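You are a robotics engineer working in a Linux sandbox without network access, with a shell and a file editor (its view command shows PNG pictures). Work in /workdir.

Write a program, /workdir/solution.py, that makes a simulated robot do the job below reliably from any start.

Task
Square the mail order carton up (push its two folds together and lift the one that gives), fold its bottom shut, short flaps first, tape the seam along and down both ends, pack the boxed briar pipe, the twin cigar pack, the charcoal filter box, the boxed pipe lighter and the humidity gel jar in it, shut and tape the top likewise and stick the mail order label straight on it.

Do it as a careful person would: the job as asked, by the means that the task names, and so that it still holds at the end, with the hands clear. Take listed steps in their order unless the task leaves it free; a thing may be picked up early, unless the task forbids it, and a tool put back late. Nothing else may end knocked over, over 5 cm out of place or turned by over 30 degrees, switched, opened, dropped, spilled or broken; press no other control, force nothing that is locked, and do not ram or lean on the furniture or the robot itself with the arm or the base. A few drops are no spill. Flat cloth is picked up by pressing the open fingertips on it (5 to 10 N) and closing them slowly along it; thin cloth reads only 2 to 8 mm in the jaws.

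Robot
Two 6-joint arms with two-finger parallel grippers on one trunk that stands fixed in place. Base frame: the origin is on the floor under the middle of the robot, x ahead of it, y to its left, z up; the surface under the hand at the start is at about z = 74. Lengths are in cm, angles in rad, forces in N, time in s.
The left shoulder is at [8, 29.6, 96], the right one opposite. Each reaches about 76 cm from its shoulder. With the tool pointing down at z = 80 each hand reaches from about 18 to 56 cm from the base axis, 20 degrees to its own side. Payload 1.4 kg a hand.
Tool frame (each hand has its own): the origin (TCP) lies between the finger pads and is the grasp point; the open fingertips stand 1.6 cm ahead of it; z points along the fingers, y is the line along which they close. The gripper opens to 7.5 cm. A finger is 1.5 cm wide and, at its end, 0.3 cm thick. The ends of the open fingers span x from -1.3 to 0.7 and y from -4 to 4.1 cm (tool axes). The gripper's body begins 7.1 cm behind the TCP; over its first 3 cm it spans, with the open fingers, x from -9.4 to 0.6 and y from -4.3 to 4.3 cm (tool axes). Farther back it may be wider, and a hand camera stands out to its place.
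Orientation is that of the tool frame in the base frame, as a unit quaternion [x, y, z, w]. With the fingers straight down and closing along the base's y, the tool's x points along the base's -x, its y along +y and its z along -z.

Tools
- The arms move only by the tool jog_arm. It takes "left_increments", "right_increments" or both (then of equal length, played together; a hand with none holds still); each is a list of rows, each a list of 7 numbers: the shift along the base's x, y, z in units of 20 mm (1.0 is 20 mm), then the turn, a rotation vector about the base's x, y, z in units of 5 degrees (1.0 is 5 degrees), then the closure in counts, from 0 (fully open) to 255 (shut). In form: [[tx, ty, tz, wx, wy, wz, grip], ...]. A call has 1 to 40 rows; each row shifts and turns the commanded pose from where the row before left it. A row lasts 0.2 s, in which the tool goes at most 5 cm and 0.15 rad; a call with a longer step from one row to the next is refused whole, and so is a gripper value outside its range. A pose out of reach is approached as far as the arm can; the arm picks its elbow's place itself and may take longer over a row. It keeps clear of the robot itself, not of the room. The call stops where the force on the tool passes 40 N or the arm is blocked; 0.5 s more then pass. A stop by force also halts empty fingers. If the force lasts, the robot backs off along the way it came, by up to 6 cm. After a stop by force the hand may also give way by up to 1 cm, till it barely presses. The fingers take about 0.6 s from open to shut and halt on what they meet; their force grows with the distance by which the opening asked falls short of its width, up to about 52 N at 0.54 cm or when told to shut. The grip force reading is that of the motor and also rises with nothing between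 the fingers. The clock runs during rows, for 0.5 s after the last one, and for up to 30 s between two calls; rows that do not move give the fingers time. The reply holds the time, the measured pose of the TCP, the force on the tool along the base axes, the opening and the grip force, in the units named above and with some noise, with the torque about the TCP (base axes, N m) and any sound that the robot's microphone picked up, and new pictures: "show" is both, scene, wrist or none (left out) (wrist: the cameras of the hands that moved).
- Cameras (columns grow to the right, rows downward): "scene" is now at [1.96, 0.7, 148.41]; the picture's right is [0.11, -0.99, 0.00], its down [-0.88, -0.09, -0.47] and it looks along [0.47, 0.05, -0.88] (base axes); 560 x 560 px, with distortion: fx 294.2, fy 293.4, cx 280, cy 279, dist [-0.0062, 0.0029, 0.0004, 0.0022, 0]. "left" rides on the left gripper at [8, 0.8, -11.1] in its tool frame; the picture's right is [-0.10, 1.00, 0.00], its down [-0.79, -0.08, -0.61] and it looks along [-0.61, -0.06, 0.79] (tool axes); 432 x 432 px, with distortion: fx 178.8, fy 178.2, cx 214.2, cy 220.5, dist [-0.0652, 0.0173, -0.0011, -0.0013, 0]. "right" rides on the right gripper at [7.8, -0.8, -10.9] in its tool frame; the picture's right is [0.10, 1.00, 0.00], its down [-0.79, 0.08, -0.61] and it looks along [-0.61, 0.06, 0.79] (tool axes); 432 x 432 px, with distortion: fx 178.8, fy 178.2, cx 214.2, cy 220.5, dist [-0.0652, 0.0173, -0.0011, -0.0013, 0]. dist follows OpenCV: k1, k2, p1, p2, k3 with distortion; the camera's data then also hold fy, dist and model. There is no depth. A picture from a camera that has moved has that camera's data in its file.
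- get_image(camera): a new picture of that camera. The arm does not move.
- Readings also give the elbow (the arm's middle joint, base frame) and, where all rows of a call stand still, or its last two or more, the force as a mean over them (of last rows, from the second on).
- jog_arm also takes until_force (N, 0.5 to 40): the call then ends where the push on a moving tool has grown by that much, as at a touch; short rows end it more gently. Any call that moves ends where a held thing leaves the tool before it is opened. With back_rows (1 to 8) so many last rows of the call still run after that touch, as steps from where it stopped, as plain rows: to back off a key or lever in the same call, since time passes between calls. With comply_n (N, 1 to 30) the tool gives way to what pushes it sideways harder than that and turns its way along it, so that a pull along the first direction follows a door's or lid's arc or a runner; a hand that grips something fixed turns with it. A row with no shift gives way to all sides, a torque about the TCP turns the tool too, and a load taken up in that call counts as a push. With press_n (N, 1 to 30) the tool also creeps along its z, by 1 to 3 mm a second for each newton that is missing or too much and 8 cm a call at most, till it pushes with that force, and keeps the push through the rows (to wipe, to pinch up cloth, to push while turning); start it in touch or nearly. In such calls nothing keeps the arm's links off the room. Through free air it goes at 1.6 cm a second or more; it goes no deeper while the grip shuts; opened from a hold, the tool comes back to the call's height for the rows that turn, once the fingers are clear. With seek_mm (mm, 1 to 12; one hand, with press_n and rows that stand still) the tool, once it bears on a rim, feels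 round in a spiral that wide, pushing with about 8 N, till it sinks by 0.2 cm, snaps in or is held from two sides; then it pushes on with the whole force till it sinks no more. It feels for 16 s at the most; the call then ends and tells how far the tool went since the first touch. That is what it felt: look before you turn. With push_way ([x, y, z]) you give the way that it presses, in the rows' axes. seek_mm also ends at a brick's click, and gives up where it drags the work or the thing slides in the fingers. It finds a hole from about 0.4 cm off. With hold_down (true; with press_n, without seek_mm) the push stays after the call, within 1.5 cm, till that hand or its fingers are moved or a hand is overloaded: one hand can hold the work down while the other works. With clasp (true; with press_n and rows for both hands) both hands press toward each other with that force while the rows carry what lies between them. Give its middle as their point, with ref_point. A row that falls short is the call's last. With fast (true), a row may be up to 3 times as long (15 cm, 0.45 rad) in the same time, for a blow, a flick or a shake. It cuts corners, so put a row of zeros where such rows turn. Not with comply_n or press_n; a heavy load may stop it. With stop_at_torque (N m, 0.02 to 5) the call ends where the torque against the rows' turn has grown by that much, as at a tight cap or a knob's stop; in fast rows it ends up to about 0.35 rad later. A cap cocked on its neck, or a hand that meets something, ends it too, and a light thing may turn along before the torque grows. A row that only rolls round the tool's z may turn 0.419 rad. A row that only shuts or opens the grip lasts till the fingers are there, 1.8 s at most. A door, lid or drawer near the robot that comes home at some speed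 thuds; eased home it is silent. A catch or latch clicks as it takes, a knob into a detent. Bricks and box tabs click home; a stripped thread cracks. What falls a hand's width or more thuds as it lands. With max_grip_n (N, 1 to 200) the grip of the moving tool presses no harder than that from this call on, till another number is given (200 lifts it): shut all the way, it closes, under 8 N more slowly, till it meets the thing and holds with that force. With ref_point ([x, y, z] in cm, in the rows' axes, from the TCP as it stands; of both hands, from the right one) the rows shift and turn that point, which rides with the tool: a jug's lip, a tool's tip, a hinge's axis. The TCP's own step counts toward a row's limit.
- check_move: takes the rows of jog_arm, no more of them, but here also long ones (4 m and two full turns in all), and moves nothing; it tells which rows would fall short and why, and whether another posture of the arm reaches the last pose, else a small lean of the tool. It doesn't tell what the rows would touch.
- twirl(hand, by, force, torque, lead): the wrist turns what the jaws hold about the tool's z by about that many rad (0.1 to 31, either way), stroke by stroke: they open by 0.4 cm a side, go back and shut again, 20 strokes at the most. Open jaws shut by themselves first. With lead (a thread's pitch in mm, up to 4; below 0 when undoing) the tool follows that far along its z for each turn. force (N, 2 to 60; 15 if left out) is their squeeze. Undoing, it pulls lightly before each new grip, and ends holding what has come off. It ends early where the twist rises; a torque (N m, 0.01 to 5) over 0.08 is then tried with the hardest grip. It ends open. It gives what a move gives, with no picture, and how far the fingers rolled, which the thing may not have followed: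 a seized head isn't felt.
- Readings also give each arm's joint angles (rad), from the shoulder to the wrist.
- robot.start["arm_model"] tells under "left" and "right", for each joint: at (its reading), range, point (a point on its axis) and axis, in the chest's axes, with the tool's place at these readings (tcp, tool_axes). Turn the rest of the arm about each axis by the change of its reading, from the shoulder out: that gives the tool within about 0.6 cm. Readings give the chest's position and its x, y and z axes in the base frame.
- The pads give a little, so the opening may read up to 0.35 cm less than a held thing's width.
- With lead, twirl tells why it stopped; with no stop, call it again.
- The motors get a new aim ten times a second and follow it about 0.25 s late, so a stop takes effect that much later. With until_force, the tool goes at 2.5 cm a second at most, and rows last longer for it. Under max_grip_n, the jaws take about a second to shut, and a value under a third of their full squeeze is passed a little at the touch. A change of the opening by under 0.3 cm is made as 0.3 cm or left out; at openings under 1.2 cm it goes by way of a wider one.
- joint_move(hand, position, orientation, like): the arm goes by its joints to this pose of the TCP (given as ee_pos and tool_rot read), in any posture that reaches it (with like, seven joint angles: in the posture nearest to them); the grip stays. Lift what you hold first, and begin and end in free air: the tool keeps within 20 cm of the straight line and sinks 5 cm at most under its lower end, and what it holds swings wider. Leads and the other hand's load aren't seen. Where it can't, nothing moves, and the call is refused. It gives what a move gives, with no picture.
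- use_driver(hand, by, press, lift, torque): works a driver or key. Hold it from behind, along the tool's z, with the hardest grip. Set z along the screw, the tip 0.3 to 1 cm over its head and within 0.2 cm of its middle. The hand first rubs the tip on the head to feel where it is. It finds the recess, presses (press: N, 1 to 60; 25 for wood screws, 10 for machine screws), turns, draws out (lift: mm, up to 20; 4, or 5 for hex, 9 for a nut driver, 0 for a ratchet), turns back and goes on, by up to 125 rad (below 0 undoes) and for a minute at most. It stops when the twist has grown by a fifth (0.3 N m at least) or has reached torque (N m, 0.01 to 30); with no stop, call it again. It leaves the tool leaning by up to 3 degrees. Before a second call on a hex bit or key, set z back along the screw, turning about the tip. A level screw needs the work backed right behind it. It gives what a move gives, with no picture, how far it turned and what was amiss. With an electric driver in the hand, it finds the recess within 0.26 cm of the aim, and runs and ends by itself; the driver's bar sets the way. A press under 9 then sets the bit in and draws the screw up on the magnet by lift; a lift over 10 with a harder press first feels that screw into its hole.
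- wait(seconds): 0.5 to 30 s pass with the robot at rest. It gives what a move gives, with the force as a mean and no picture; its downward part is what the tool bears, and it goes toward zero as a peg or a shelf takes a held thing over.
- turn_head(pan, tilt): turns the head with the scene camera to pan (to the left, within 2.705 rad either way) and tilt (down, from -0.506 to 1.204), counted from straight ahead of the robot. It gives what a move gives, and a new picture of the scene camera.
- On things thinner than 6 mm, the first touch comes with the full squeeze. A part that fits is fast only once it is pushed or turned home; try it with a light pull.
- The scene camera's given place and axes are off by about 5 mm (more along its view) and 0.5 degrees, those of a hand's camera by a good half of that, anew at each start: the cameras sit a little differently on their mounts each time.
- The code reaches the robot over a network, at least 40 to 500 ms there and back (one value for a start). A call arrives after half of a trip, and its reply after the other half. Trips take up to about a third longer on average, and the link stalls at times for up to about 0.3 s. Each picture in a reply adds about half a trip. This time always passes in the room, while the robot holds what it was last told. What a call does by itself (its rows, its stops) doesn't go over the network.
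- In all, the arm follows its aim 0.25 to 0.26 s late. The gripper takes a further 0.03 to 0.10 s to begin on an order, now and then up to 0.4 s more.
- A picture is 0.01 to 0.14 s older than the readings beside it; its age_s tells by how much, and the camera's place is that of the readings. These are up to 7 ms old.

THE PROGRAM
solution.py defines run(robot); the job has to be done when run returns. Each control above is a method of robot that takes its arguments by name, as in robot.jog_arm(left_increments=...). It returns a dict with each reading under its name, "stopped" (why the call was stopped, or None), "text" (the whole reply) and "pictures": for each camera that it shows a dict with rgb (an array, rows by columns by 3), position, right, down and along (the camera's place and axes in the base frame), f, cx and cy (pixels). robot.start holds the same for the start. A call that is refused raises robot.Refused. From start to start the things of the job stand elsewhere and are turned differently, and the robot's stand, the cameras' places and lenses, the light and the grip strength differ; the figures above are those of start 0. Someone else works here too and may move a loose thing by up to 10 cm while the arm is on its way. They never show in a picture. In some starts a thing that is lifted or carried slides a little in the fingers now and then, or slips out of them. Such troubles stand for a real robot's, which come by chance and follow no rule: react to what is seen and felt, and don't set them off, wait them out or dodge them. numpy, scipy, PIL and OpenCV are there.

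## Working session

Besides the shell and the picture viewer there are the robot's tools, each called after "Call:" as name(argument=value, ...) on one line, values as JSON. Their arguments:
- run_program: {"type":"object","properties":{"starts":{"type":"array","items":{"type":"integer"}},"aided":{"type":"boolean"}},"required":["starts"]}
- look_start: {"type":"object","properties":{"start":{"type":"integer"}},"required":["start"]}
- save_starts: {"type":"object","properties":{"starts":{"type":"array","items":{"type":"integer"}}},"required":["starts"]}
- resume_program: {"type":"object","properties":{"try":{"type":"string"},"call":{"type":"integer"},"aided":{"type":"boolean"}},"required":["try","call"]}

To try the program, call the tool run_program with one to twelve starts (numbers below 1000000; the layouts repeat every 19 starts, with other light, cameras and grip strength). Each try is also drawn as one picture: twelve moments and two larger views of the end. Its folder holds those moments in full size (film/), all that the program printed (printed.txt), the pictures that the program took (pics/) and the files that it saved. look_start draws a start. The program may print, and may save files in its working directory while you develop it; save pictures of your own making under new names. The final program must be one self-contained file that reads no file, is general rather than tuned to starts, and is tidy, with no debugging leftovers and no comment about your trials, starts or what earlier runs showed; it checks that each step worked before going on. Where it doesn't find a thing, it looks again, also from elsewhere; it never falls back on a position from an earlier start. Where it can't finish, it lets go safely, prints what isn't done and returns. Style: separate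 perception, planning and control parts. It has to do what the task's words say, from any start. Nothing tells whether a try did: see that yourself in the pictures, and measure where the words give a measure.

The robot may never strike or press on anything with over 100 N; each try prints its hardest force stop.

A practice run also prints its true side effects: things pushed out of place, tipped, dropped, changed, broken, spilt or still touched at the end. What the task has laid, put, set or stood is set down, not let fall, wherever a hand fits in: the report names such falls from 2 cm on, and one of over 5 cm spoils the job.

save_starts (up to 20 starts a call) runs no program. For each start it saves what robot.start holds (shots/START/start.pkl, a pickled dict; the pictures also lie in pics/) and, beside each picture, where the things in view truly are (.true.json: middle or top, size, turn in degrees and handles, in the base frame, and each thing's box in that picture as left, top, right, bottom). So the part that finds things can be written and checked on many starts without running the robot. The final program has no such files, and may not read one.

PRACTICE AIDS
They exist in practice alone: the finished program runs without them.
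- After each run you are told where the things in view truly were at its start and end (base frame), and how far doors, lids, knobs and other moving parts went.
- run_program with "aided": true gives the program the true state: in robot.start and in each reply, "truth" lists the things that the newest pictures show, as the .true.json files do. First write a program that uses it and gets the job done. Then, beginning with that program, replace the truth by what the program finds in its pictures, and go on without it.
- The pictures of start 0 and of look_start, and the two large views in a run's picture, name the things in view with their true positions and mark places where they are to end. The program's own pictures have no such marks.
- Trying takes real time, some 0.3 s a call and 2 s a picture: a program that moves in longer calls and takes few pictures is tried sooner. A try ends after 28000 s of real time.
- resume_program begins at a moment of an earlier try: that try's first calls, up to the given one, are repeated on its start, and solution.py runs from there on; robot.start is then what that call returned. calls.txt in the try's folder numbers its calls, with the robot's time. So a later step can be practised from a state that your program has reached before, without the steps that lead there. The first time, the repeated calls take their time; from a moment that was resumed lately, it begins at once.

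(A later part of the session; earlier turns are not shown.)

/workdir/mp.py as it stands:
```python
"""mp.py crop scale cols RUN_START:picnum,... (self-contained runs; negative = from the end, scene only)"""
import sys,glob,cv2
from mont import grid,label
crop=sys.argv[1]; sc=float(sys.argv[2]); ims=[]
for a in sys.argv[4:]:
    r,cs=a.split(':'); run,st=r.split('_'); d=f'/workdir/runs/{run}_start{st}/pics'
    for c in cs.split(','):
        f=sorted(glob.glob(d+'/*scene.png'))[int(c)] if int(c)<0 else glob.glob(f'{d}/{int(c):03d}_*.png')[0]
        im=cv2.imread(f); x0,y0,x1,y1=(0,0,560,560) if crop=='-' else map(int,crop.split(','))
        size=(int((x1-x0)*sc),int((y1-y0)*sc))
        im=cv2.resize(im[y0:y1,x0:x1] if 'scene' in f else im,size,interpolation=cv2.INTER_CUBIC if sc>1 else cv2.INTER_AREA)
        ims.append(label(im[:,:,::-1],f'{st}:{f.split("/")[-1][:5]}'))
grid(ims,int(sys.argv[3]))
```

Call:
run_program(starts=[361,363,364,365,366,368,371,376,378,379,390,395])

```text
start 361: the program ran to its end; ended at 1239 s after 481 calls; force stops 0; side effects: none; picture: runs/111_start361/film.png
truly, at the start (base frame, cm): mail order carton middle [42.8, -0.1, 74.2], turned -88.0 degrees; boxed briar pipe middle [44.4, 19.7, 75.9], turned -165.0 degrees; mail order carton inside top [38.4, -0.3, 82.8], turned -88.0 degrees; twin cigar pack middle [31.8, 36.4, 75.3], turned -160.0 degrees; charcoal filter box middle [23.6, 16.2, 75.7], turned -39.0 degrees; boxed pipe lighter middle [40.1, 27.8, 75.4], turned -156.0 degrees; humidity gel jar middle [32.1, 24.3, 75.9], turned -75.0 degrees; mail order label middle [65.2, -36.1, 81.5], turned -83.0 degrees; mail order carton back bottom flap middle [33.9, -17.4, 75.2], turned to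 0.0 degrees (shut 90.0, open 0.0); mail order carton front bottom flap middle [33.4, -0.4, 74.2], turned to 0.0 degrees (shut 90.0, open 0.0); mail order carton left bottom flap middle [33.7, 3.6, 74.9], turned to 0.0 degrees (shut 90.0, open 0.0); mail order carton back wall middle [43.3, -17.1, 75.2], turned to 178.0 degrees (shut 90.0, open 0.0); mail order carton left wall middle [42.7, 3.9, 74.9], turned to 2.0 degrees (shut 90.0, open 0.0); mail order carton back top flap middle [52.7, -16.9, 75.2], turned to 0.0 degrees (shut 90.0, open 0.0); mail order carton front top flap middle [52.2, 0.1, 74.2], turned to 0.0 degrees (shut 90.0, open 0.0); mail order carton left top flap middle [51.7, 4.1, 74.9], turned to 0.0 degrees (shut 90.0, open 0.0)
truly, at the end (base frame, cm): mail order carton middle [46.3, -9.1, 79.2], turned -44.0 degrees; boxed briar pipe middle [40.8, -20.6, 76.6], turned 138.0 degrees; twin cigar pack middle [45.2, -16.0, 76.0], turned 136.0 degrees; charcoal filter box middle [45.4, -16.2, 79.1], turned -44.0 degrees; boxed pipe lighter middle [43.5, -22.9, 80.0], turned -44.0 degrees; humidity gel jar middle [39.0, -18.4, 80.3], turned -61.0 degrees; mail order label middle [42.7, -12.9, 84.6], turned -133.0 degrees; red tape gun middle [45.2, -56.9, 76.9], turned 23.0 degrees; mail order carton back top flap middle [37.6, -18.9, 84.3], turned to 90.1 degrees (shut 90.0, open 0.0); mail order carton back wall middle [34.7, -22.0, 79.2], turned to 91.5 degrees (shut 90.0, open 0.0)
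truly, parts that move: mail order carton back bottom flap turns from 90 (shut) to 0 (open) degrees: 0 at the start, -4.6 to 90 on the way, 90 at the end; mail order carton front bottom flap turns from 90 (shut) to 0 (open) degrees: 0 at the start, -4.6 to 90.3 on the way, 90 at the end; mail order carton left bottom flap turns from 90 (shut) to 0 (open) degrees: 0 at the start, 0 to 132.9 on the way, 89.7 at the end; mail order carton back wall turns from 90 (shut) to 0 (open) degrees: 178 at the start, 69.3 to 178 on the way, 91.5 at the end; mail order carton left wall turns from 90 (shut) to 0 (open) degrees: 2 at the start, 2 to 110.7 on the way, 88.5 at the end; mail order carton back top flap turns from 90 (shut) to 0 (open) degrees: 0 at the start, -4.5 to 90.3 on the way, 90.1 at the end; mail order carton front top flap turns from 90 (shut) to 0 (open) degrees: 0 at the start, -2.8 to 90.2 on the way, 90.2 at the end; mail order carton left top flap turns from 90 (shut) to 0 (open) degrees: 0 at the start, -1.3 to 120.8 on the way, 89.9 at the end
The carton is packed, taped and labelled.

start 363: the program ran to its end; ended at 1156 s after 527 calls; force stops 0; side effects: none; picture: runs/111_start363/film.png
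truly, at the start (base frame, cm): mail order carton middle [47.9, -8.3, 74.2], turned -83.0 degrees; boxed briar pipe middle [69.9, 3.8, 75.9], turned -16.0 degrees; mail order carton inside top [43.5, -8.9, 82.8], turned -83.0 degrees; twin cigar pack middle [54.0, 27.5, 75.3], turned -89.0 degrees; charcoal filter box middle [52.2, 12.1, 75.7], turned -156.0 degrees; boxed pipe lighter middle [38.0, 33.1, 75.4], turned -171.0 degrees; humidity gel jar middle [42.4, 9.7, 75.9], turned 122.0 degrees; mail order label middle [70.1, -32.8, 81.5], turned -85.0 degrees; mail order carton front bottom flap middle [38.6, -9.5, 74.2], turned to 0.0 degrees (shut 90.0, open 0.0); mail order carton left bottom flap middle [38.5, -5.5, 74.9], turned to 0.0 degrees (shut 90.0, open 0.0); mail order carton back bottom flap middle [40.8, -26.4, 75.2], turned to 0.0 degrees (shut 90.0, open 0.0); mail order carton left wall middle [47.4, -4.3, 74.9], turned to 2.0 degrees (shut 90.0, open 0.0); mail order carton back wall middle [50.1, -25.1, 75.2], turned to 178.0 degrees (shut 90.0, open 0.0); mail order carton left top flap middle [56.3, -3.2, 74.9], turned to 0.0 degrees (shut 90.0, open 0.0); mail order carton front top flap middle [57.2, -7.1, 74.2], turned to 0.0 degrees (shut 90.0, open 0.0); mail order carton back top flap middle [59.4, -23.9, 75.2], turned to 0.0 degrees (shut 90.0, open 0.0)
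truly, at the end (base frame, cm): mail order carton middle [54.5, -2.8, 79.2], turned -32.0 degrees; boxed briar pipe middle [51.4, -15.3, 76.6], turned -32.0 degrees; twin cigar pack middle [54.5, -9.9, 76.0], turned 147.0 degrees; charcoal filter box middle [54.9, -9.9, 79.0], turned 147.0 degrees; boxed pipe lighter middle [54.8, -17.3, 79.9], turned 147.0 degrees; humidity gel jar middle [49.6, -13.9, 80.4], turned 101.0 degrees; mail order label middle [51.6, -6.8, 84.6], turned -123.0 degrees
truly, parts that move: mail order carton front bottom flap turns from 90 (shut) to 0 (open) degrees: 0 at the start, -4.6 to 90.3 on the way, 90 at the end; mail order carton left bottom flap turns from 90 (shut) to 0 (open) degrees: 0 at the start, 0 to 135.8 on the way, 89.7 at the end; mail order carton back bottom flap turns from 90 (shut) to 0 (open) degrees: 0 at the start, -6.3 to 90 on the way, 90 at the end; mail order carton left wall turns from 90 (shut) to 0 (open) degrees: 2 at the start, 2 to 111.7 on the way, 88.6 at the end; mail order carton back wall turns from 90 (shut) to 0 (open) degrees: 178 at the start, 68.3 to 178 on the way, 91.4 at the end; mail order carton left top flap turns from 90 (shut) to 0 (open) degrees: 0 at the start, -1.8 to 116.3 on the way, 89.9 at the end; mail order carton front top flap turns from 90 (shut) to 0 (open) degrees: 0 at the start, -5.4 to 90.1 on the way, 90.1 at the end; mail order carton back top flap turns from 90 (shut) to 0 (open) degrees: 0 at the start, -4.8 to 90.3 on the way, 90.2 at the end
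Trouble: the flat carton is not in its place.
The carton is packed, taped and labelled.

start 364: the program ran to its end; ended at 1106 s after 471 calls; force stops 0; side effects: none; picture: runs/111_start364/film.png
truly, at the start (base frame, cm): mail order carton middle [35.8, -1.9, 74.2], turned -74.0 degrees; boxed briar pipe middle [60.2, 18.3, 75.9], turned -73.0 degrees; mail order carton inside top [31.5, -3.1, 82.8], turned -74.0 degrees; twin cigar pack middle [45.4, 31.7, 75.3], turned -93.0 degrees; charcoal filter box middle [27.0, 17.0, 75.7], turned -42.0 degrees; boxed pipe lighter middle [34.5, 32.0, 75.4], turned -76.0 degrees; humidity gel jar middle [25.4, 28.4, 75.9], turned 32.0 degrees; mail order label middle [70.6, -31.0, 81.5], turned -67.0 degrees; mail order carton left bottom flap middle [26.0, -0.6, 74.9], turned to 0.0 degrees (shut 90.0, open 0.0); mail order carton front bottom flap middle [26.8, -4.5, 74.2], turned to 0.0 degrees (shut 90.0, open 0.0); mail order carton left wall middle [34.7, 2.0, 74.9], turned to 2.0 degrees (shut 90.0, open 0.0); mail order carton back bottom flap middle [31.6, -20.8, 75.2], turned to 0.0 degrees (shut 90.0, open 0.0); mail order carton left top flap middle [43.3, 4.5, 74.9], turned to 0.0 degrees (shut 90.0, open 0.0); mail order carton back wall middle [40.6, -18.2, 75.2], turned to 178.0 degrees (shut 90.0, open 0.0); mail order carton front top flap middle [44.8, 0.8, 74.2], turned to 0.0 degrees (shut 90.0, open 0.0); mail order carton back top flap middle [49.6, -15.5, 75.2], turned to 0.0 degrees (shut 90.0, open 0.0)
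truly, at the end (base frame, cm): mail order carton middle [47.9, -0.7, 79.2], turned -23.0 degrees; boxed briar pipe middle [46.4, -13.1, 76.6], turned -22.0 degrees; mail order carton inside top [44.4, -8.7, 74.8], turned -23.0 degrees; twin cigar pack middle [48.8, -7.3, 76.0], turned 156.0 degrees; charcoal filter box middle [49.2, -7.4, 79.0], turned 155.0 degrees; boxed pipe lighter middle [50.9, -14.8, 79.9], turned -24.0 degrees; humidity gel jar middle [44.4, -12.1, 80.4], turned 64.0 degrees; mail order label middle [45.9, -5.1, 84.5], turned -113.0 degrees
truly, parts that move: mail order carton left bottom flap turns from 90 (shut) to 0 (open) degrees: 0 at the start, 0 to 137.7 on the way, 89.7 at the end; mail order carton front bottom flap turns from 90 (shut) to 0 (open) degrees: 0 at the start, -4.4 to 90.3 on the way, 90 at the end; mail order carton left wall turns from 90 (shut) to 0 (open) degrees: 2 at the start, 2 to 109.7 on the way, 89.1 at the end; mail order carton back bottom flap turns from 90 (shut) to 0 (open) degrees: 0 at the start, -3.5 to 90.3 on the way, 90 at the end; mail order carton left top flap turns from 90 (shut) to 0 (open) degrees: 0 at the start, -1.2 to 119.5 on the way, 90 at the end; mail order carton back wall turns from 90 (shut) to 0 (open) degrees: 178 at the start, 70.3 to 178 on the way, 90.9 at the end; mail order carton front top flap turns from 90 (shut) to 0 (open) degrees: 0 at the start, -4 to 90.3 on the way, 90.2 at the end; mail order carton back top flap turns from 90 (shut) to 0 (open) degrees: 0 at the start, -4.1 to 90.3 on the way, 90.2 at the end
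The carton is packed, taped and labelled.

start 365: the program ran to its end; ended at 1122 s after 470 calls; force stops 0; side effects: none; picture: runs/111_start365/film.png
truly, at the start (base frame, cm): mail order carton middle [36.9, -7.0, 74.2], turned -103.0 degrees; boxed briar pipe middle [62.3, 22.0, 75.9], turned -152.0 degrees; mail order carton inside top [32.6, -6.0, 82.8], turned -103.0 degrees; twin cigar pack middle [48.9, 15.9, 75.3], turned -107.0 degrees; charcoal filter box middle [63.4, 7.5, 75.7], turned -89.0 degrees; boxed pipe lighter middle [50.1, 30.6, 75.4], turned 0.0 degrees; humidity gel jar middle [39.5, 21.4, 75.9], turned 48.0 degrees; mail order label middle [45.2, -46.4, 81.5], turned -103.0 degrees; mail order carton front bottom flap middle [27.8, -4.9, 74.2], turned to 0.0 degrees (shut 90.0, open 0.0); mail order carton left bottom flap middle [29.1, -1.1, 74.9], turned to 0.0 degrees (shut 90.0, open 0.0); mail order carton left wall middle [37.8, -3.1, 74.9], turned to 2.0 degrees (shut 90.0, open 0.0); mail order carton back bottom flap middle [23.9, -21.4, 75.2], turned to 0.0 degrees (shut 90.0, open 0.0); mail order carton back wall middle [33.1, -23.6, 75.2], turned to 178.0 degrees (shut 90.0, open 0.0); mail order carton front top flap middle [46.1, -9.1, 74.2], turned to 0.0 degrees (shut 90.0, open 0.0); mail order carton left top flap middle [46.6, -5.1, 74.9], turned to 0.0 degrees (shut 90.0, open 0.0); mail order carton back top flap middle [42.2, -25.7, 75.2], turned to 0.0 degrees (shut 90.0, open 0.0)
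truly, at the end (base frame, cm): mail order carton middle [48.4, -6.4, 79.2], turned -44.0 degrees; boxed briar pipe middle [43.0, -17.6, 76.6], turned 136.0 degrees; mail order carton inside top [42.4, -12.7, 74.8], turned -44.0 degrees; twin cigar pack middle [47.1, -13.0, 76.0], turned 136.0 degrees; charcoal filter box middle [47.1, -13.3, 79.0], turned -45.0 degrees; boxed pipe lighter middle [45.5, -20.1, 80.0], turned -45.0 degrees; humidity gel jar middle [40.9, -15.6, 80.3], turned 104.0 degrees; mail order label middle [44.9, -9.8, 84.6], turned -134.0 degrees; red tape gun middle [27.5, -56.7, 76.9], turned -1.0 degrees; label feeder middle [47.8, -47.0, 77.7], turned -103.0 degrees
truly, parts that move: mail order carton front bottom flap turns from 90 (shut) to 0 (open) degrees: 0 at the start, -3.9 to 90.3 on the way, 90 at the end; mail order carton left bottom flap turns from 90 (shut) to 0 (open) degrees: 0 at the start, 0 to 135.2 on the way, 89.7 at the end; mail order carton left wall turns from 90 (shut) to 0 (open) degrees: 2 at the start, 2 to 110.1 on the way, 88.9 at the end; mail order carton back bottom flap turns from 90 (shut) to 0 (open) degrees: 0 at the start, -5.1 to 90.3 on the way, 90 at the end; mail order carton back wall turns from 90 (shut) to 0 (open) degrees: 178 at the start, 69.9 to 178 on the way, 91.1 at the end; mail order carton front top flap turns from 90 (shut) to 0 (open) degrees: 0 at the start, -4.9 to 90.3 on the way, 90.2 at the end; mail order carton left top flap turns from 90 (shut) to 0 (open) degrees: 0 at the start, -1.3 to 115.1 on the way, 89.9 at the end; mail order carton back top flap turns from 90 (shut) to 0 (open) degrees: 0 at the start, -3.9 to 90.3 on the way, 90.2 at the end
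The carton is packed, taped and labelled.

start 366: the program ran to its end; ended at 1161 s after 536 calls; force stops 0; side effects: none; picture: runs/111_start366/film.png
truly, at the start (base frame, cm): mail order carton middle [45.3, -7.8, 74.2], turned -57.0 degrees; boxed briar pipe middle [66.0, 13.5, 75.9], turned 26.0 degrees; mail order carton inside top [41.6, -10.2, 82.8], turned -57.0 degrees; twin cigar pack middle [51.7, 20.7, 75.3], turned -76.0 degrees; charcoal filter box middle [44.1, 13.9, 75.7], turned -75.0 degrees; boxed pipe lighter middle [60.3, 28.6, 75.4], turned -11.0 degrees; humidity gel jar middle [33.8, 15.0, 75.9], turned 126.0 degrees; mail order label middle [74.2, -41.8, 81.5], turned -95.0 degrees; mail order carton front bottom flap middle [37.5, -12.9, 74.2], turned to 0.0 degrees (shut 90.0, open 0.0); mail order carton left bottom flap middle [35.6, -9.4, 74.9], turned to 0.0 degrees (shut 90.0, open 0.0); mail order carton left wall middle [43.1, -4.4, 74.9], turned to 2.0 degrees (shut 90.0, open 0.0); mail order carton back bottom flap middle [46.8, -27.1, 75.2], turned to 0.0 degrees (shut 90.0, open 0.0); mail order carton back wall middle [54.7, -22.0, 75.2], turned to 178.0 degrees (shut 90.0, open 0.0); mail order carton left top flap middle [50.6, 0.5, 74.9], turned to 0.0 degrees (shut 90.0, open 0.0); mail order carton front top flap middle [53.2, -2.6, 74.2], turned to 0.0 degrees (shut 90.0, open 0.0); mail order carton back top flap middle [62.5, -16.8, 75.2], turned to 0.0 degrees (shut 90.0, open 0.0)
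truly, at the end (base frame, cm): mail order carton middle [51.2, 0.6, 79.2], turned -30.0 degrees; boxed briar pipe middle [48.5, -11.3, 76.6], turned -28.0 degrees; mail order carton inside top [46.9, -6.9, 74.8], turned -30.0 degrees; twin cigar pack middle [51.6, -5.8, 76.0], turned 151.0 degrees; charcoal filter box middle [51.9, -6.0, 79.0], turned -29.0 degrees; boxed pipe lighter middle [51.8, -12.8, 80.0], turned -30.0 degrees; humidity gel jar middle [46.3, -9.6, 80.3], turned -163.0 degrees; mail order label middle [48.5, -3.5, 84.6], turned -121.0 degrees
truly, parts that move: mail order carton front bottom flap turns from 90 (shut) to 0 (open) degrees: 0 at the start, -3.7 to 90.3 on the way, 90 at the end; mail order carton left bottom flap turns from 90 (shut) to 0 (open) degrees: 0 at the start, 0 to 130.1 on the way, 89.7 at the end; mail order carton left wall turns from 90 (shut) to 0 (open) degrees: 2 at the start, 2 to 110.6 on the way, 89.6 at the end; mail order carton back bottom flap turns from 90 (shut) to 0 (open) degrees: 0 at the start, -5.3 to 90.1 on the way, 90 at the end; mail order carton back wall turns from 90 (shut) to 0 (open) degrees: 178 at the start, 69.4 to 178 on the way, 90.4 at the end; mail order carton left top flap turns from 90 (shut) to 0 (open) degrees: 0 at the start, -1.3 to 113.2 on the way, 89.9 at the end; mail order carton front top flap turns from 90 (shut) to 0 (open) degrees: 0 at the start, -4 to 90.2 on the way, 90.2 at the end; mail order carton back top flap turns from 90 (shut) to 0 (open) degrees: 0 at the start, -3.9 to 90.3 on the way, 90.2 at the end
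Trouble: the flat carton is not in its place.
Trouble: stopped in row 7 (left hand): the held thing left the tool; the commanded pose is now the measured one.
The carton is packed, taped and labelled.

start 368: the program ran to its end; ended at 1226 s after 538 calls; force stops 0; side effects: none; picture: runs/111_start368/film.png
truly, at the start (base frame, cm): mail order carton middle [43.3, -2.9, 74.2], turned -72.0 degrees; boxed briar pipe middle [60.4, 32.0, 75.9], turned 88.0 degrees; mail order carton inside top [39.1, -4.2, 82.8], turned -72.0 degrees; twin cigar pack middle [49.2, 29.6, 75.3], turned -72.0 degrees; charcoal filter box middle [37.8, 15.9, 75.7], turned -33.0 degrees; boxed pipe lighter middle [60.4, 17.6, 75.4], turned 57.0 degrees; humidity gel jar middle [37.4, 25.6, 75.9], turned 74.0 degrees; mail order label middle [68.4, -33.8, 81.5], turned -103.0 degrees; mail order carton left bottom flap middle [33.5, -1.7, 74.9], turned to 0.0 degrees (shut 90.0, open 0.0); mail order carton front bottom flap middle [34.4, -5.7, 74.2], turned to 0.0 degrees (shut 90.0, open 0.0); mail order carton left wall middle [42.1, 1.0, 74.9], turned to 2.0 degrees (shut 90.0, open 0.0); mail order carton back bottom flap middle [39.5, -21.9, 75.2], turned to 0.0 degrees (shut 90.0, open 0.0); mail order carton back wall middle [48.4, -19.1, 75.2], turned to 178.0 degrees (shut 90.0, open 0.0); mail order carton left top flap middle [50.7, 3.7, 74.9], turned to 0.0 degrees (shut 90.0, open 0.0); mail order carton front top flap middle [52.3, 0.0, 74.2], turned to 0.0 degrees (shut 90.0, open 0.0); mail order carton back top flap middle [57.4, -16.2, 75.2], turned to 0.0 degrees (shut 90.0, open 0.0)
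truly, at the end (base frame, cm): mail order carton middle [50.9, 0.5, 79.2], turned -25.0 degrees; boxed briar pipe middle [48.8, -11.6, 76.5], turned -24.0 degrees; twin cigar pack middle [51.6, -6.1, 76.0], turned -25.0 degrees; charcoal filter box middle [52.2, -6.4, 79.0], turned -26.0 degrees; boxed pipe lighter middle [52.4, -13.5, 80.0], turned -25.0 degrees; humidity gel jar middle [46.4, -10.5, 80.3], turned -99.0 degrees; mail order label middle [48.3, -4.2, 84.6], turned -115.0 degrees
truly, parts that move: mail order carton left bottom flap turns from 90 (shut) to 0 (open) degrees: 0 at the start, 0 to 133 on the way, 89.7 at the end; mail order carton front bottom flap turns from 90 (shut) to 0 (open) degrees: 0 at the start, -4.4 to 90.3 on the way, 90 at the end; mail order carton left wall turns from 90 (shut) to 0 (open) degrees: 2 at the start, 2 to 110.4 on the way, 88.7 at the end; mail order carton back bottom flap turns from 90 (shut) to 0 (open) degrees: 0 at the start, -6.1 to 90 on the way, 90 at the end; mail order carton back wall turns from 90 (shut) to 0 (open) degrees: 178 at the start, 69.6 to 178 on the way, 91.3 at the end; mail order carton left top flap turns from 90 (shut) to 0 (open) degrees: 0 at the start, -1.3 to 120 on the way, 89.9 at the end; mail order carton front top flap turns from 90 (shut) to 0 (open) degrees: 0 at the start, -2.9 to 90.2 on the way, 90.1 at the end; mail order carton back top flap turns from 90 (shut) to 0 (open) degrees: 0 at the start, -4.6 to 90.3 on the way, 90.1 at the end
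Trouble: stopped in row 4 (left hand): the held thing left the tool; the commanded pose is now the measured one.
Trouble: stopped in row 4 (left hand): the held thing left the tool; the commanded pose is now the measured one.
The carton is packed, taped and labelled.

start 371: the program ran to its end; ended at 1466 s after 588 calls; force stops 0; side effects: none; picture: runs/111_start371/film.png
truly, at the start (base frame, cm): mail order carton middle [40.7, -4.7, 74.2], turned -95.0 degrees; boxed briar pipe middle [62.9, -18.9, 75.9], turned -102.0 degrees; mail order carton inside top [36.2, -4.3, 82.8], turned -95.0 degrees; twin cigar pack middle [66.2, 7.6, 75.3], turned 164.0 degrees; charcoal filter box middle [57.0, 22.9, 75.7], turned 102.0 degrees; boxed pipe lighter middle [67.3, -3.5, 75.4], turned -131.0 degrees; humidity gel jar middle [65.0, 21.0, 75.9], turned -21.0 degrees; mail order label middle [63.2, -53.0, 81.5], turned -111.0 degrees; mail order carton back bottom flap middle [29.8, -20.8, 75.2], turned to 0.0 degrees (shut 90.0, open 0.0); mail order carton front bottom flap middle [31.3, -3.9, 74.2], turned to 0.0 degrees (shut 90.0, open 0.0); mail order carton back wall middle [39.2, -21.6, 75.2], turned to 178.0 degrees (shut 90.0, open 0.0); mail order carton left bottom flap middle [32.1, 0.1, 74.9], turned to 0.0 degrees (shut 90.0, open 0.0); mail order carton left wall middle [41.0, -0.7, 74.9], turned to 2.0 degrees (shut 90.0, open 0.0); mail order carton back top flap middle [48.5, -22.5, 75.2], turned to 0.0 degrees (shut 90.0, open 0.0); mail order carton front top flap middle [50.0, -5.5, 74.2], turned to 0.0 degrees (shut 90.0, open 0.0); mail order carton left top flap middle [50.0, -1.5, 74.9], turned to 0.0 degrees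 (shut 90.0, open 0.0)
truly, at the end (base frame, cm): mail order carton middle [49.9, -2.5, 79.2], turned -32.0 degrees; mail order label middle [46.5, -7.1, 84.7], turned -123.0 degrees; red tape gun middle [40.4, -54.9, 76.9], turned -1.0 degrees
truly, parts that move: mail order carton back bottom flap turns from 90 (shut) to 0 (open) degrees: 0 at the start, -4.5 to 90 on the way, 90 at the end; mail order carton front bottom flap turns from 90 (shut) to 0 (open) degrees: 0 at the start, -4.8 to 90.3 on the way, 90 at the end; mail order carton back wall turns from 90 (shut) to 0 (open) degrees: 178 at the start, 69.7 to 178 on the way, 90.9 at the end; mail order carton left bottom flap turns from 90 (shut) to 0 (open) degrees: 0 at the start, 0 to 128.7 on the way, 89.7 at the end; mail order carton left wall turns from 90 (shut) to 0 (open) degrees: 2 at the start, 2 to 110.3 on the way, 89.1 at the end; mail order carton back top flap turns from 90 (shut) to 0 (open) degrees: 0 at the start, -4.7 to 90.3 on the way, 90.1 at the end; mail order carton front top flap turns from 90 (shut) to 0 (open) degrees: 0 at the start, -2.4 to 88.9 on the way, 88.9 at the end; mail order carton left top flap turns from 90 (shut) to 0 (open) degrees: 0 at the start, -3.6 to 114.9 on the way, 89.9 at the end
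Trouble: the flap is not in the fingers.
The carton is packed, taped and labelled.

start 376: the program ran to its end; ended at 1160 s after 509 calls; force stops 0; side effects: none; picture: runs/111_start376/film.png
truly, at the start (base frame, cm): mail order carton middle [44.0, -17.1, 74.2], turned -97.0 degrees; boxed briar pipe middle [65.8, 3.0, 75.9], turned 126.0 degrees; mail order carton inside top [39.6, -16.6, 82.8], turned -97.0 degrees; twin cigar pack middle [42.6, 4.9, 75.3], turned 126.0 degrees; charcoal filter box middle [47.6, 18.2, 75.7], turned -102.0 degrees; boxed pipe lighter middle [51.9, 27.2, 75.4], turned 63.0 degrees; humidity gel jar middle [62.7, 22.4, 75.9], turned 127.0 degrees; mail order label middle [68.0, -50.2, 81.5], turned -114.0 degrees; mail order carton front bottom flap middle [34.7, -16.0, 74.2], turned to 0.0 degrees (shut 90.0, open 0.0); mail order carton left bottom flap middle [35.5, -12.1, 74.9], turned to 0.0 degrees (shut 90.0, open 0.0); mail order carton back bottom flap middle [32.6, -32.8, 75.2], turned to 0.0 degrees (shut 90.0, open 0.0); mail order carton left wall middle [44.5, -13.2, 74.9], turned to 2.0 degrees (shut 90.0, open 0.0); mail order carton back wall middle [41.9, -34.0, 75.2], turned to 178.0 degrees (shut 90.0, open 0.0); mail order carton left top flap middle [53.4, -14.3, 74.9], turned to 0.0 degrees (shut 90.0, open 0.0); mail order carton front top flap middle [53.3, -18.3, 74.2], turned to 0.0 degrees (shut 90.0, open 0.0); mail order carton back top flap middle [51.2, -35.2, 75.2], turned to 0.0 degrees (shut 90.0, open 0.0)
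truly, at the end (base frame, cm): mail order carton middle [50.5, -0.2, 79.2], turned -28.0 degrees; boxed briar pipe middle [48.1, -12.9, 76.6], turned 151.0 degrees; twin cigar pack middle [51.0, -7.3, 76.0], turned 152.0 degrees; charcoal filter box middle [51.4, -7.5, 79.1], turned -29.0 degrees; boxed pipe lighter middle [51.4, -14.3, 80.0], turned -28.0 degrees; humidity gel jar middle [46.1, -11.4, 80.3], turned 123.0 degrees; mail order label middle [47.5, -5.1, 84.6], turned -119.0 degrees
truly, parts that move: mail order carton front bottom flap turns from 90 (shut) to 0 (open) degrees: 0 at the start, -4.3 to 90.3 on the way, 90 at the end; mail order carton left bottom flap turns from 90 (shut) to 0 (open) degrees: 0 at the start, 0 to 137.1 on the way, 89.7 at the end; mail order carton back bottom flap turns from 90 (shut) to 0 (open) degrees: 0 at the start, -5.1 to 90.2 on the way, 90 at the end; mail order carton left wall turns from 90 (shut) to 0 (open) degrees: 2 at the start, 2 to 110 on the way, 88.5 at the end; mail order carton back wall turns from 90 (shut) to 0 (open) degrees: 178 at the start, 70 to 178 on the way, 91.5 at the end; mail order carton left top flap turns from 90 (shut) to 0 (open) degrees: 0 at the start, -2.7 to 115 on the way, 89.9 at the end; mail order carton front top flap turns from 90 (shut) to 0 (open) degrees: 0 at the start, -2.9 to 90.2 on the way, 90.1 at the end; mail order carton back top flap turns from 90 (shut) to 0 (open) degrees: 0 at the start, -4 to 90.3 on the way, 90.1 at the end
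The carton is packed, taped and labelled.

start 378: the program ran to its end; ended at 1539 s after 647 calls; force stops 0; side effects: none; picture: runs/111_start378/film.png
truly, at the start (base frame, cm): mail order carton middle [25.5, -19.2, 74.2], turned -122.0 degrees; boxed briar pipe middle [43.2, -30.4, 75.9], turned -130.0 degrees; mail order carton inside top [21.7, -16.9, 82.8], turned -122.0 degrees; twin cigar pack middle [50.5, -4.4, 75.3], turned -139.0 degrees; charcoal filter box middle [42.5, 3.3, 75.7], turned 90.0 degrees; boxed pipe lighter middle [31.0, 13.5, 75.4], turned -137.0 degrees; humidity gel jar middle [41.9, 16.0, 75.9], turned 11.0 degrees; mail order label middle [20.4, -59.2, 81.5], turned -122.0 degrees; mail order carton back top flap middle [24.3, -38.6, 75.2], turned to 0.0 degrees (shut 90.0, open 0.0); mail order carton back wall middle [16.4, -33.6, 75.2], turned to 178.0 degrees (shut 90.0, open 0.0); mail order carton front top flap middle [33.4, -24.2, 74.2], turned to 0.0 degrees (shut 90.0, open 0.0); mail order carton left top flap middle [35.2, -20.6, 74.9], turned to 0.0 degrees (shut 90.0, open 0.0); mail order carton left wall middle [27.6, -15.8, 74.9], turned to 2.0 degrees (shut 90.0, open 0.0); mail order carton back bottom flap middle [8.5, -28.6, 75.2], turned to 0.0 degrees (shut 90.0, open 0.0); mail order carton front bottom flap middle [17.5, -14.2, 74.2], turned to 0.0 degrees (shut 90.0, open 0.0); mail order carton left bottom flap middle [20.0, -11.0, 74.9], turned to 0.0 degrees (shut 90.0, open 0.0)
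truly, at the end (base frame, cm): mail order carton middle [41.3, -1.0, 79.3], turned 2.0 degrees; boxed briar pipe middle [45.9, -13.0, 76.6], turned -177.0 degrees; twin cigar pack middle [45.5, -6.6, 76.0], turned 180.0 degrees; charcoal filter box middle [45.4, -6.5, 79.1], turned 179.0 degrees; boxed pipe lighter middle [49.8, -12.4, 79.9], turned -179.0 degrees; humidity gel jar middle [43.2, -12.8, 80.4], turned -175.0 degrees; mail order label middle [41.0, -6.5, 84.5], turned -90.0 degrees; label feeder middle [22.6, -60.6, 77.7], turned -122.0 degrees; red tape gun middle [1.7, -64.5, 76.9], turned -25.0 degrees
truly, parts that move: mail order carton back top flap turns from 90 (shut) to 0 (open) degrees: 0 at the start, -4.8 to 90.3 on the way, 90.1 at the end; mail order carton back wall turns from 90 (shut) to 0 (open) degrees: 178 at the start, 65.3 to 178 on the way, 91.5 at the end; mail order carton front top flap turns from 90 (shut) to 0 (open) degrees: 0 at the start, -2.8 to 90.2 on the way, 90.2 at the end; mail order carton left top flap turns from 90 (shut) to 0 (open) degrees: 0 at the start, -1.4 to 120.4 on the way, 89.9 at the end; mail order carton left wall turns from 90 (shut) to 0 (open) degrees: 2 at the start, 2 to 114.7 on the way, 88.5 at the end; mail order carton back bottom flap turns from 90 (shut) to 0 (open) degrees: 0 at the start, -6.6 to 89.9 on the way, 89.9 at the end; mail order carton front bottom flap turns from 90 (shut) to 0 (open) degrees: 0 at the start, -4.6 to 90.3 on the way, 89.9 at the end; mail order carton left bottom flap turns from 90 (shut) to 0 (open) degrees: 0 at the start, 0 to 132 on the way, 89.7 at the end
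Trouble: stopped in row 4 (left hand): the held thing left the tool; the commanded pose is now the measured one.
The carton is packed, taped and labelled.

start 379: the program ran to its end; ended at 1017 s after 475 calls; force stops 0; side effects: none; picture: runs/111_start379/film.png
truly, at the start (base frame, cm): mail order carton middle [38.4, -10.3, 74.2], turned -80.0 degrees; boxed briar pipe middle [45.8, 10.4, 75.9], turned -172.0 degrees; mail order carton inside top [34.0, -11.1, 82.8], turned -80.0 degrees; twin cigar pack middle [52.7, 26.2, 75.3], turned -56.0 degrees; charcoal filter box middle [63.5, 8.4, 75.7], turned -64.0 degrees; boxed pipe lighter middle [29.7, 24.9, 75.4], turned -89.0 degrees; humidity gel jar middle [30.0, 9.6, 75.9], turned 98.0 degrees; mail order label middle [62.6, -40.3, 81.5], turned -115.0 degrees; mail order carton left bottom flap middle [28.9, -7.9, 74.9], turned to 0.0 degrees (shut 90.0, open 0.0); mail order carton front bottom flap middle [29.2, -11.9, 74.2], turned to 0.0 degrees (shut 90.0, open 0.0); mail order carton left wall middle [37.7, -6.4, 74.9], turned to 2.0 degrees (shut 90.0, open 0.0); mail order carton back bottom flap middle [32.1, -28.7, 75.2], turned to 0.0 degrees (shut 90.0, open 0.0); mail order carton left top flap middle [46.6, -4.8, 74.9], turned to 0.0 degrees (shut 90.0, open 0.0); mail order carton back wall middle [41.4, -27.0, 75.2], turned to 178.0 degrees (shut 90.0, open 0.0); mail order carton front top flap middle [47.7, -8.7, 74.2], turned to 0.0 degrees (shut 90.0, open 0.0); mail order carton back top flap middle [50.6, -25.4, 75.2], turned to 0.0 degrees (shut 90.0, open 0.0)
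truly, at the end (base frame, cm): mail order carton middle [51.3, 0.7, 79.2], turned -25.0 degrees; boxed briar pipe middle [49.9, -12.0, 76.6], turned 155.0 degrees; mail order carton inside top [47.6, -7.1, 74.8], turned -25.0 degrees; twin cigar pack middle [52.2, -6.1, 76.0], turned -26.0 degrees; charcoal filter box middle [52.2, -6.0, 79.0], turned -27.0 degrees; boxed pipe lighter middle [53.7, -13.6, 79.9], turned -27.0 degrees; humidity gel jar middle [47.7, -10.7, 80.4], turned 161.0 degrees; mail order label middle [48.8, -3.8, 84.6], turned -116.0 degrees
truly, parts that move: mail order carton left bottom flap turns from 90 (shut) to 0 (open) degrees: 0 at the start, 0 to 138.9 on the way, 89.7 at the end; mail order carton front bottom flap turns from 90 (shut) to 0 (open) degrees: 0 at the start, -4.8 to 90.3 on the way, 90 at the end; mail order carton left wall turns from 90 (shut) to 0 (open) degrees: 2 at the start, 2 to 112.1 on the way, 88.5 at the end; mail order carton back bottom flap turns from 90 (shut) to 0 (open) degrees: 0 at the start, -5.5 to 90 on the way, 90 at the end; mail order carton left top flap turns from 90 (shut) to 0 (open) degrees: 0 at the start, -1.3 to 116.1 on the way, 89.9 at the end; mail order carton back wall turns from 90 (shut) to 0 (open) degrees: 178 at the start, 67.9 to 178 on the way, 91.5 at the end; mail order carton front top flap turns from 90 (shut) to 0 (open) degrees: 0 at the start, -3.8 to 90.1 on the way, 90.1 at the end; mail order carton back top flap turns from 90 (shut) to 0 (open) degrees: 0 at the start, -4.2 to 90.3 on the way, 90.2 at the end
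The carton is packed, taped and labelled.

start 390: the program ran to its end; ended at 1637 s after 619 calls; force stops 0; side effects: none; picture: runs/111_start390/film.png
truly, at the start (base frame, cm): mail order carton middle [40.7, -4.7, 74.2], turned -95.0 degrees; boxed briar pipe middle [62.9, -18.9, 75.9], turned -102.0 degrees; mail order carton inside top [36.2, -4.3, 82.8], turned -95.0 degrees; twin cigar pack middle [66.2, 7.6, 75.3], turned 164.0 degrees; charcoal filter box middle [57.0, 22.9, 75.7], turned 102.0 degrees; boxed pipe lighter middle [67.3, -3.5, 75.4], turned -131.0 degrees; humidity gel jar middle [65.0, 21.0, 75.9], turned -21.0 degrees; mail order label middle [63.2, -53.0, 81.5], turned -111.0 degrees; mail order carton back bottom flap middle [29.8, -20.8, 75.2], turned to 0.0 degrees (shut 90.0, open 0.0); mail order carton front bottom flap middle [31.3, -3.9, 74.2], turned to 0.0 degrees (shut 90.0, open 0.0); mail order carton back wall middle [39.2, -21.6, 75.2], turned to 178.0 degrees (shut 90.0, open 0.0); mail order carton left bottom flap middle [32.1, 0.1, 74.9], turned to 0.0 degrees (shut 90.0, open 0.0); mail order carton left wall middle [41.0, -0.7, 74.9], turned to 2.0 degrees (shut 90.0, open 0.0); mail order carton back top flap middle [48.5, -22.5, 75.2], turned to 0.0 degrees (shut 90.0, open 0.0); mail order carton front top flap middle [50.0, -5.5, 74.2], turned to 0.0 degrees (shut 90.0, open 0.0); mail order carton left top flap middle [50.0, -1.5, 74.9], turned to 0.0 degrees (shut 90.0, open 0.0)
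truly, at the end (base frame, cm): mail order carton middle [51.7, -2.5, 79.2], turned -34.0 degrees; mail order label middle [48.2, -7.0, 84.6], turned -124.0 degrees; red tape gun middle [40.3, -54.9, 76.9], turned -1.0 degrees
truly, parts that move: mail order carton back bottom flap turns from 90 (shut) to 0 (open) degrees: 0 at the start, -4.6 to 90.1 on the way, 90 at the end; mail order carton front bottom flap turns from 90 (shut) to 0 (open) degrees: 0 at the start, -4.3 to 90.3 on the way, 90 at the end; mail order carton back wall turns from 90 (shut) to 0 (open) degrees: 178 at the start, 69.9 to 178 on the way, 91.6 at the end; mail order carton left bottom flap turns from 90 (shut) to 0 (open) degrees: 0 at the start, 0 to 136.4 on the way, 89.7 at the end; mail order carton left wall turns from 90 (shut) to 0 (open) degrees: 2 at the start, 2 to 110.1 on the way, 88.4 at the end; mail order carton back top flap turns from 90 (shut) to 0 (open) degrees: 0 at the start, -4.6 to 90.3 on the way, 90.1 at the end; mail order carton front top flap turns from 90 (shut) to 0 (open) degrees: 0 at the start, -2.6 to 90.1 on the way, 90.1 at the end; mail order carton left top flap turns from 90 (shut) to 0 (open) degrees: 0 at the start, -1.4 to 116 on the way, 89.8 at the end
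The carton is packed, taped and labelled.

start 395: the program ran to its end; ended at 1113 s after 493 calls; force stops 0; side effects: none; picture: runs/111_start395/film.png
truly, at the start (base frame, cm): mail order carton middle [44.0, -17.1, 74.2], turned -97.0 degrees; boxed briar pipe middle [65.8, 3.0, 75.9], turned 126.0 degrees; mail order carton inside top [39.6, -16.6, 82.8], turned -97.0 degrees; twin cigar pack middle [42.6, 4.9, 75.3], turned 126.0 degrees; charcoal filter box middle [47.6, 18.2, 75.7], turned -102.0 degrees; boxed pipe lighter middle [51.9, 27.2, 75.4], turned 63.0 degrees; humidity gel jar middle [62.7, 22.4, 75.9], turned 127.0 degrees; mail order label middle [68.0, -50.2, 81.5], turned -114.0 degrees; mail order carton front bottom flap middle [34.7, -16.0, 74.2], turned to 0.0 degrees (shut 90.0, open 0.0); mail order carton left bottom flap middle [35.5, -12.1, 74.9], turned to 0.0 degrees (shut 90.0, open 0.0); mail order carton back bottom flap middle [32.6, -32.8, 75.2], turned to 0.0 degrees (shut 90.0, open 0.0); mail order carton left wall middle [44.5, -13.2, 74.9], turned to 2.0 degrees (shut 90.0, open 0.0); mail order carton back wall middle [41.9, -34.0, 75.2], turned to 178.0 degrees (shut 90.0, open 0.0); mail order carton front top flap middle [53.3, -18.3, 74.2], turned to 0.0 degrees (shut 90.0, open 0.0); mail order carton left top flap middle [53.4, -14.3, 74.9], turned to 0.0 degrees (shut 90.0, open 0.0); mail order carton back top flap middle [51.2, -35.2, 75.2], turned to 0.0 degrees (shut 90.0, open 0.0)
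truly, at the end (base frame, cm): mail order carton middle [50.8, 0.5, 79.2], turned -28.0 degrees; boxed briar pipe middle [48.5, -12.1, 76.6], turned 152.0 degrees; twin cigar pack middle [51.9, -6.5, 76.0], turned 151.0 degrees; charcoal filter box middle [51.9, -7.0, 79.0], turned 151.0 degrees; boxed pipe lighter middle [52.0, -14.0, 79.9], turned -29.0 degrees; humidity gel jar middle [46.9, -11.2, 80.4], turned 117.0 degrees; mail order label middle [48.1, -3.5, 84.6], turned -119.0 degrees
truly, parts that move: mail order carton front bottom flap turns from 90 (shut) to 0 (open) degrees: 0 at the start, -4.4 to 90.3 on the way, 90 at the end; mail order carton left bottom flap turns from 90 (shut) to 0 (open) degrees: 0 at the start, 0 to 133 on the way, 89.7 at the end; mail order carton back bottom flap turns from 90 (shut) to 0 (open) degrees: 0 at the start, -3.3 to 90.1 on the way, 90 at the end; mail order carton left wall turns from 90 (shut) to 0 (open) degrees: 2 at the start, 2 to 110.2 on the way, 89 at the end; mail order carton back wall turns from 90 (shut) to 0 (open) degrees: 178 at the start, 69.8 to 178 on the way, 91 at the end; mail order carton front top flap turns from 90 (shut) to 0 (open) degrees: 0 at the start, -3.4 to 90.2 on the way, 90.2 at the end; mail order carton left top flap turns from 90 (shut) to 0 (open) degrees: 0 at the start, -1.5 to 111.2 on the way, 89.9 at the end; mail order carton back top flap turns from 90 (shut) to 0 (open) degrees: 0 at the start, -4.6 to 90.3 on the way, 90.2 at the end
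The carton is packed, taped and labelled.
```

```bash
cd /workdir && cmp solution.py runs/111_start395/solution.py && echo same && grep -n -i "open(\|pickle\|truth\|imwrite\|start [0-9]\|trial\|debug\|TODO" solution.py | head; grep -n "^import\|^from\|print(" solution.py; python3 mp.py 200,160,380,340 2.2 4 111_361:-1 111_363:-1 111_364:-1 111_365:-1 111_366:-1 111_368:-1 111_371:-1 111_376:-1 111_378:-1 111_379:-1 111_390:-1 111_395:-1
```

```text
same
553:        def misses(trial):
554:            return np.concatenate([line.misses(*term[:2]) for line, term in zip(outlines, model(trial))])
906:    trials = []
908:        trial = guess.but(place=guess.place.sub(yaw=turned), shear=max(guess.shear + shear, 3))
909:        scores = cv2.matchTemplate(np.pad(evidence, reach), cv2.pyrDown(view.silhouette(trial.solids)), cv2.TM_CCORR)
912:        trials.append((score, trial.but(place=Place(x, y, trial.place.yaw))))
913:    return max(trials, key=lambda trial: trial[0])[1]
6:import collections
7:import contextlib
8:import copy
9:import functools
10:import itertools
11:import re
12:from dataclasses import dataclass, field, replace
14:import cv2
15:import numpy as np
16:from scipy.optimize import lsq_linear
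17:from scipy.sparse.csgraph import dijkstra
18:from scipy.spatial import cKDTree
19:from scipy.spatial.distance import cdist
20:from scipy.spatial.transform import Rotation
2409:                print(f"Trouble: {trouble}.")
2856:            print(f"Stopped: {trouble}. Not done: {'; '.join(list(parts)[done:])}.")
2858:    print("The carton is packed, taped and labelled.")
(1188, 1584, 3)
```

View /workdir/v/a.png

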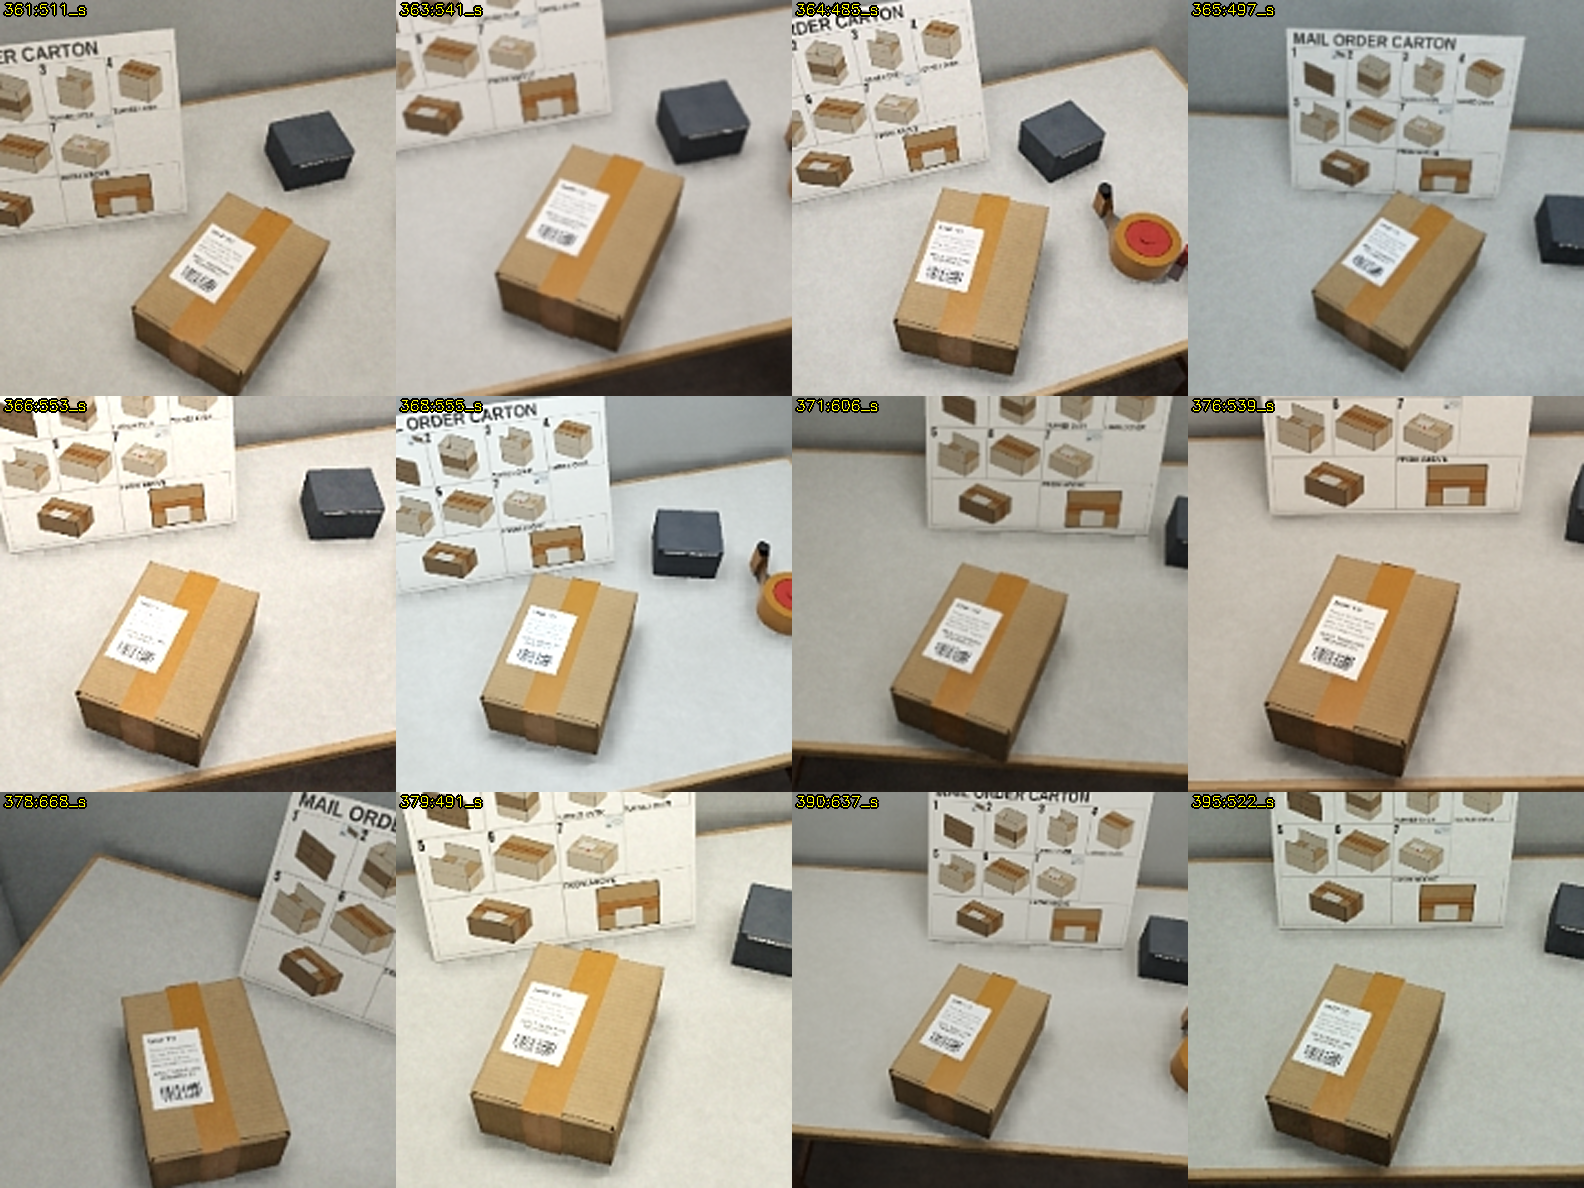

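```bash
cd /workdir && a=""; for s in 371 390; do n=$(ls runs/111_start$s/pics | grep left.png | tail -1 | cut -c1-3); m=$(ls runs/111_start$s/pics | grep scene.png | cut -c1-3 | awk -v n=$n '$1+0>n+0' | head -1); a="$a 111_$s:$n,$m"; done; python3 mp.py 130,170,330,350 2 4 $a
```

```text
(360, 1600, 3)
```

View /workdir/v/a.png

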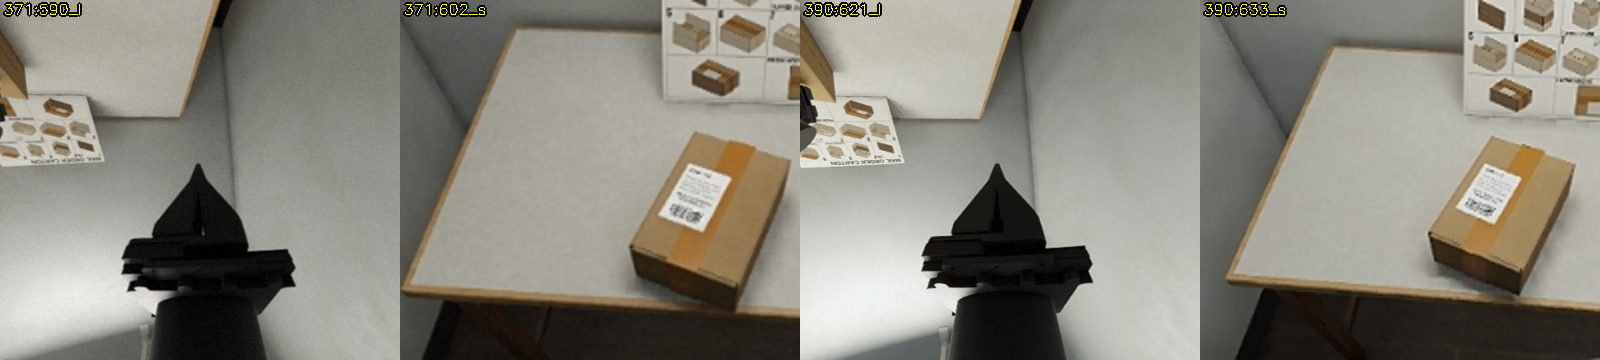

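```bash
cd /workdir && a=""; for s in 371 390; do n=$(ls runs/111_start$s/pics | grep left.png | tail -5 | head -4 | cut -c1-3 | paste -sd,); a="$a 111_$s:$n"; done; python3 mp.py 130,170,320,360 2 4 $a
```

```text
(760, 1520, 3)
```

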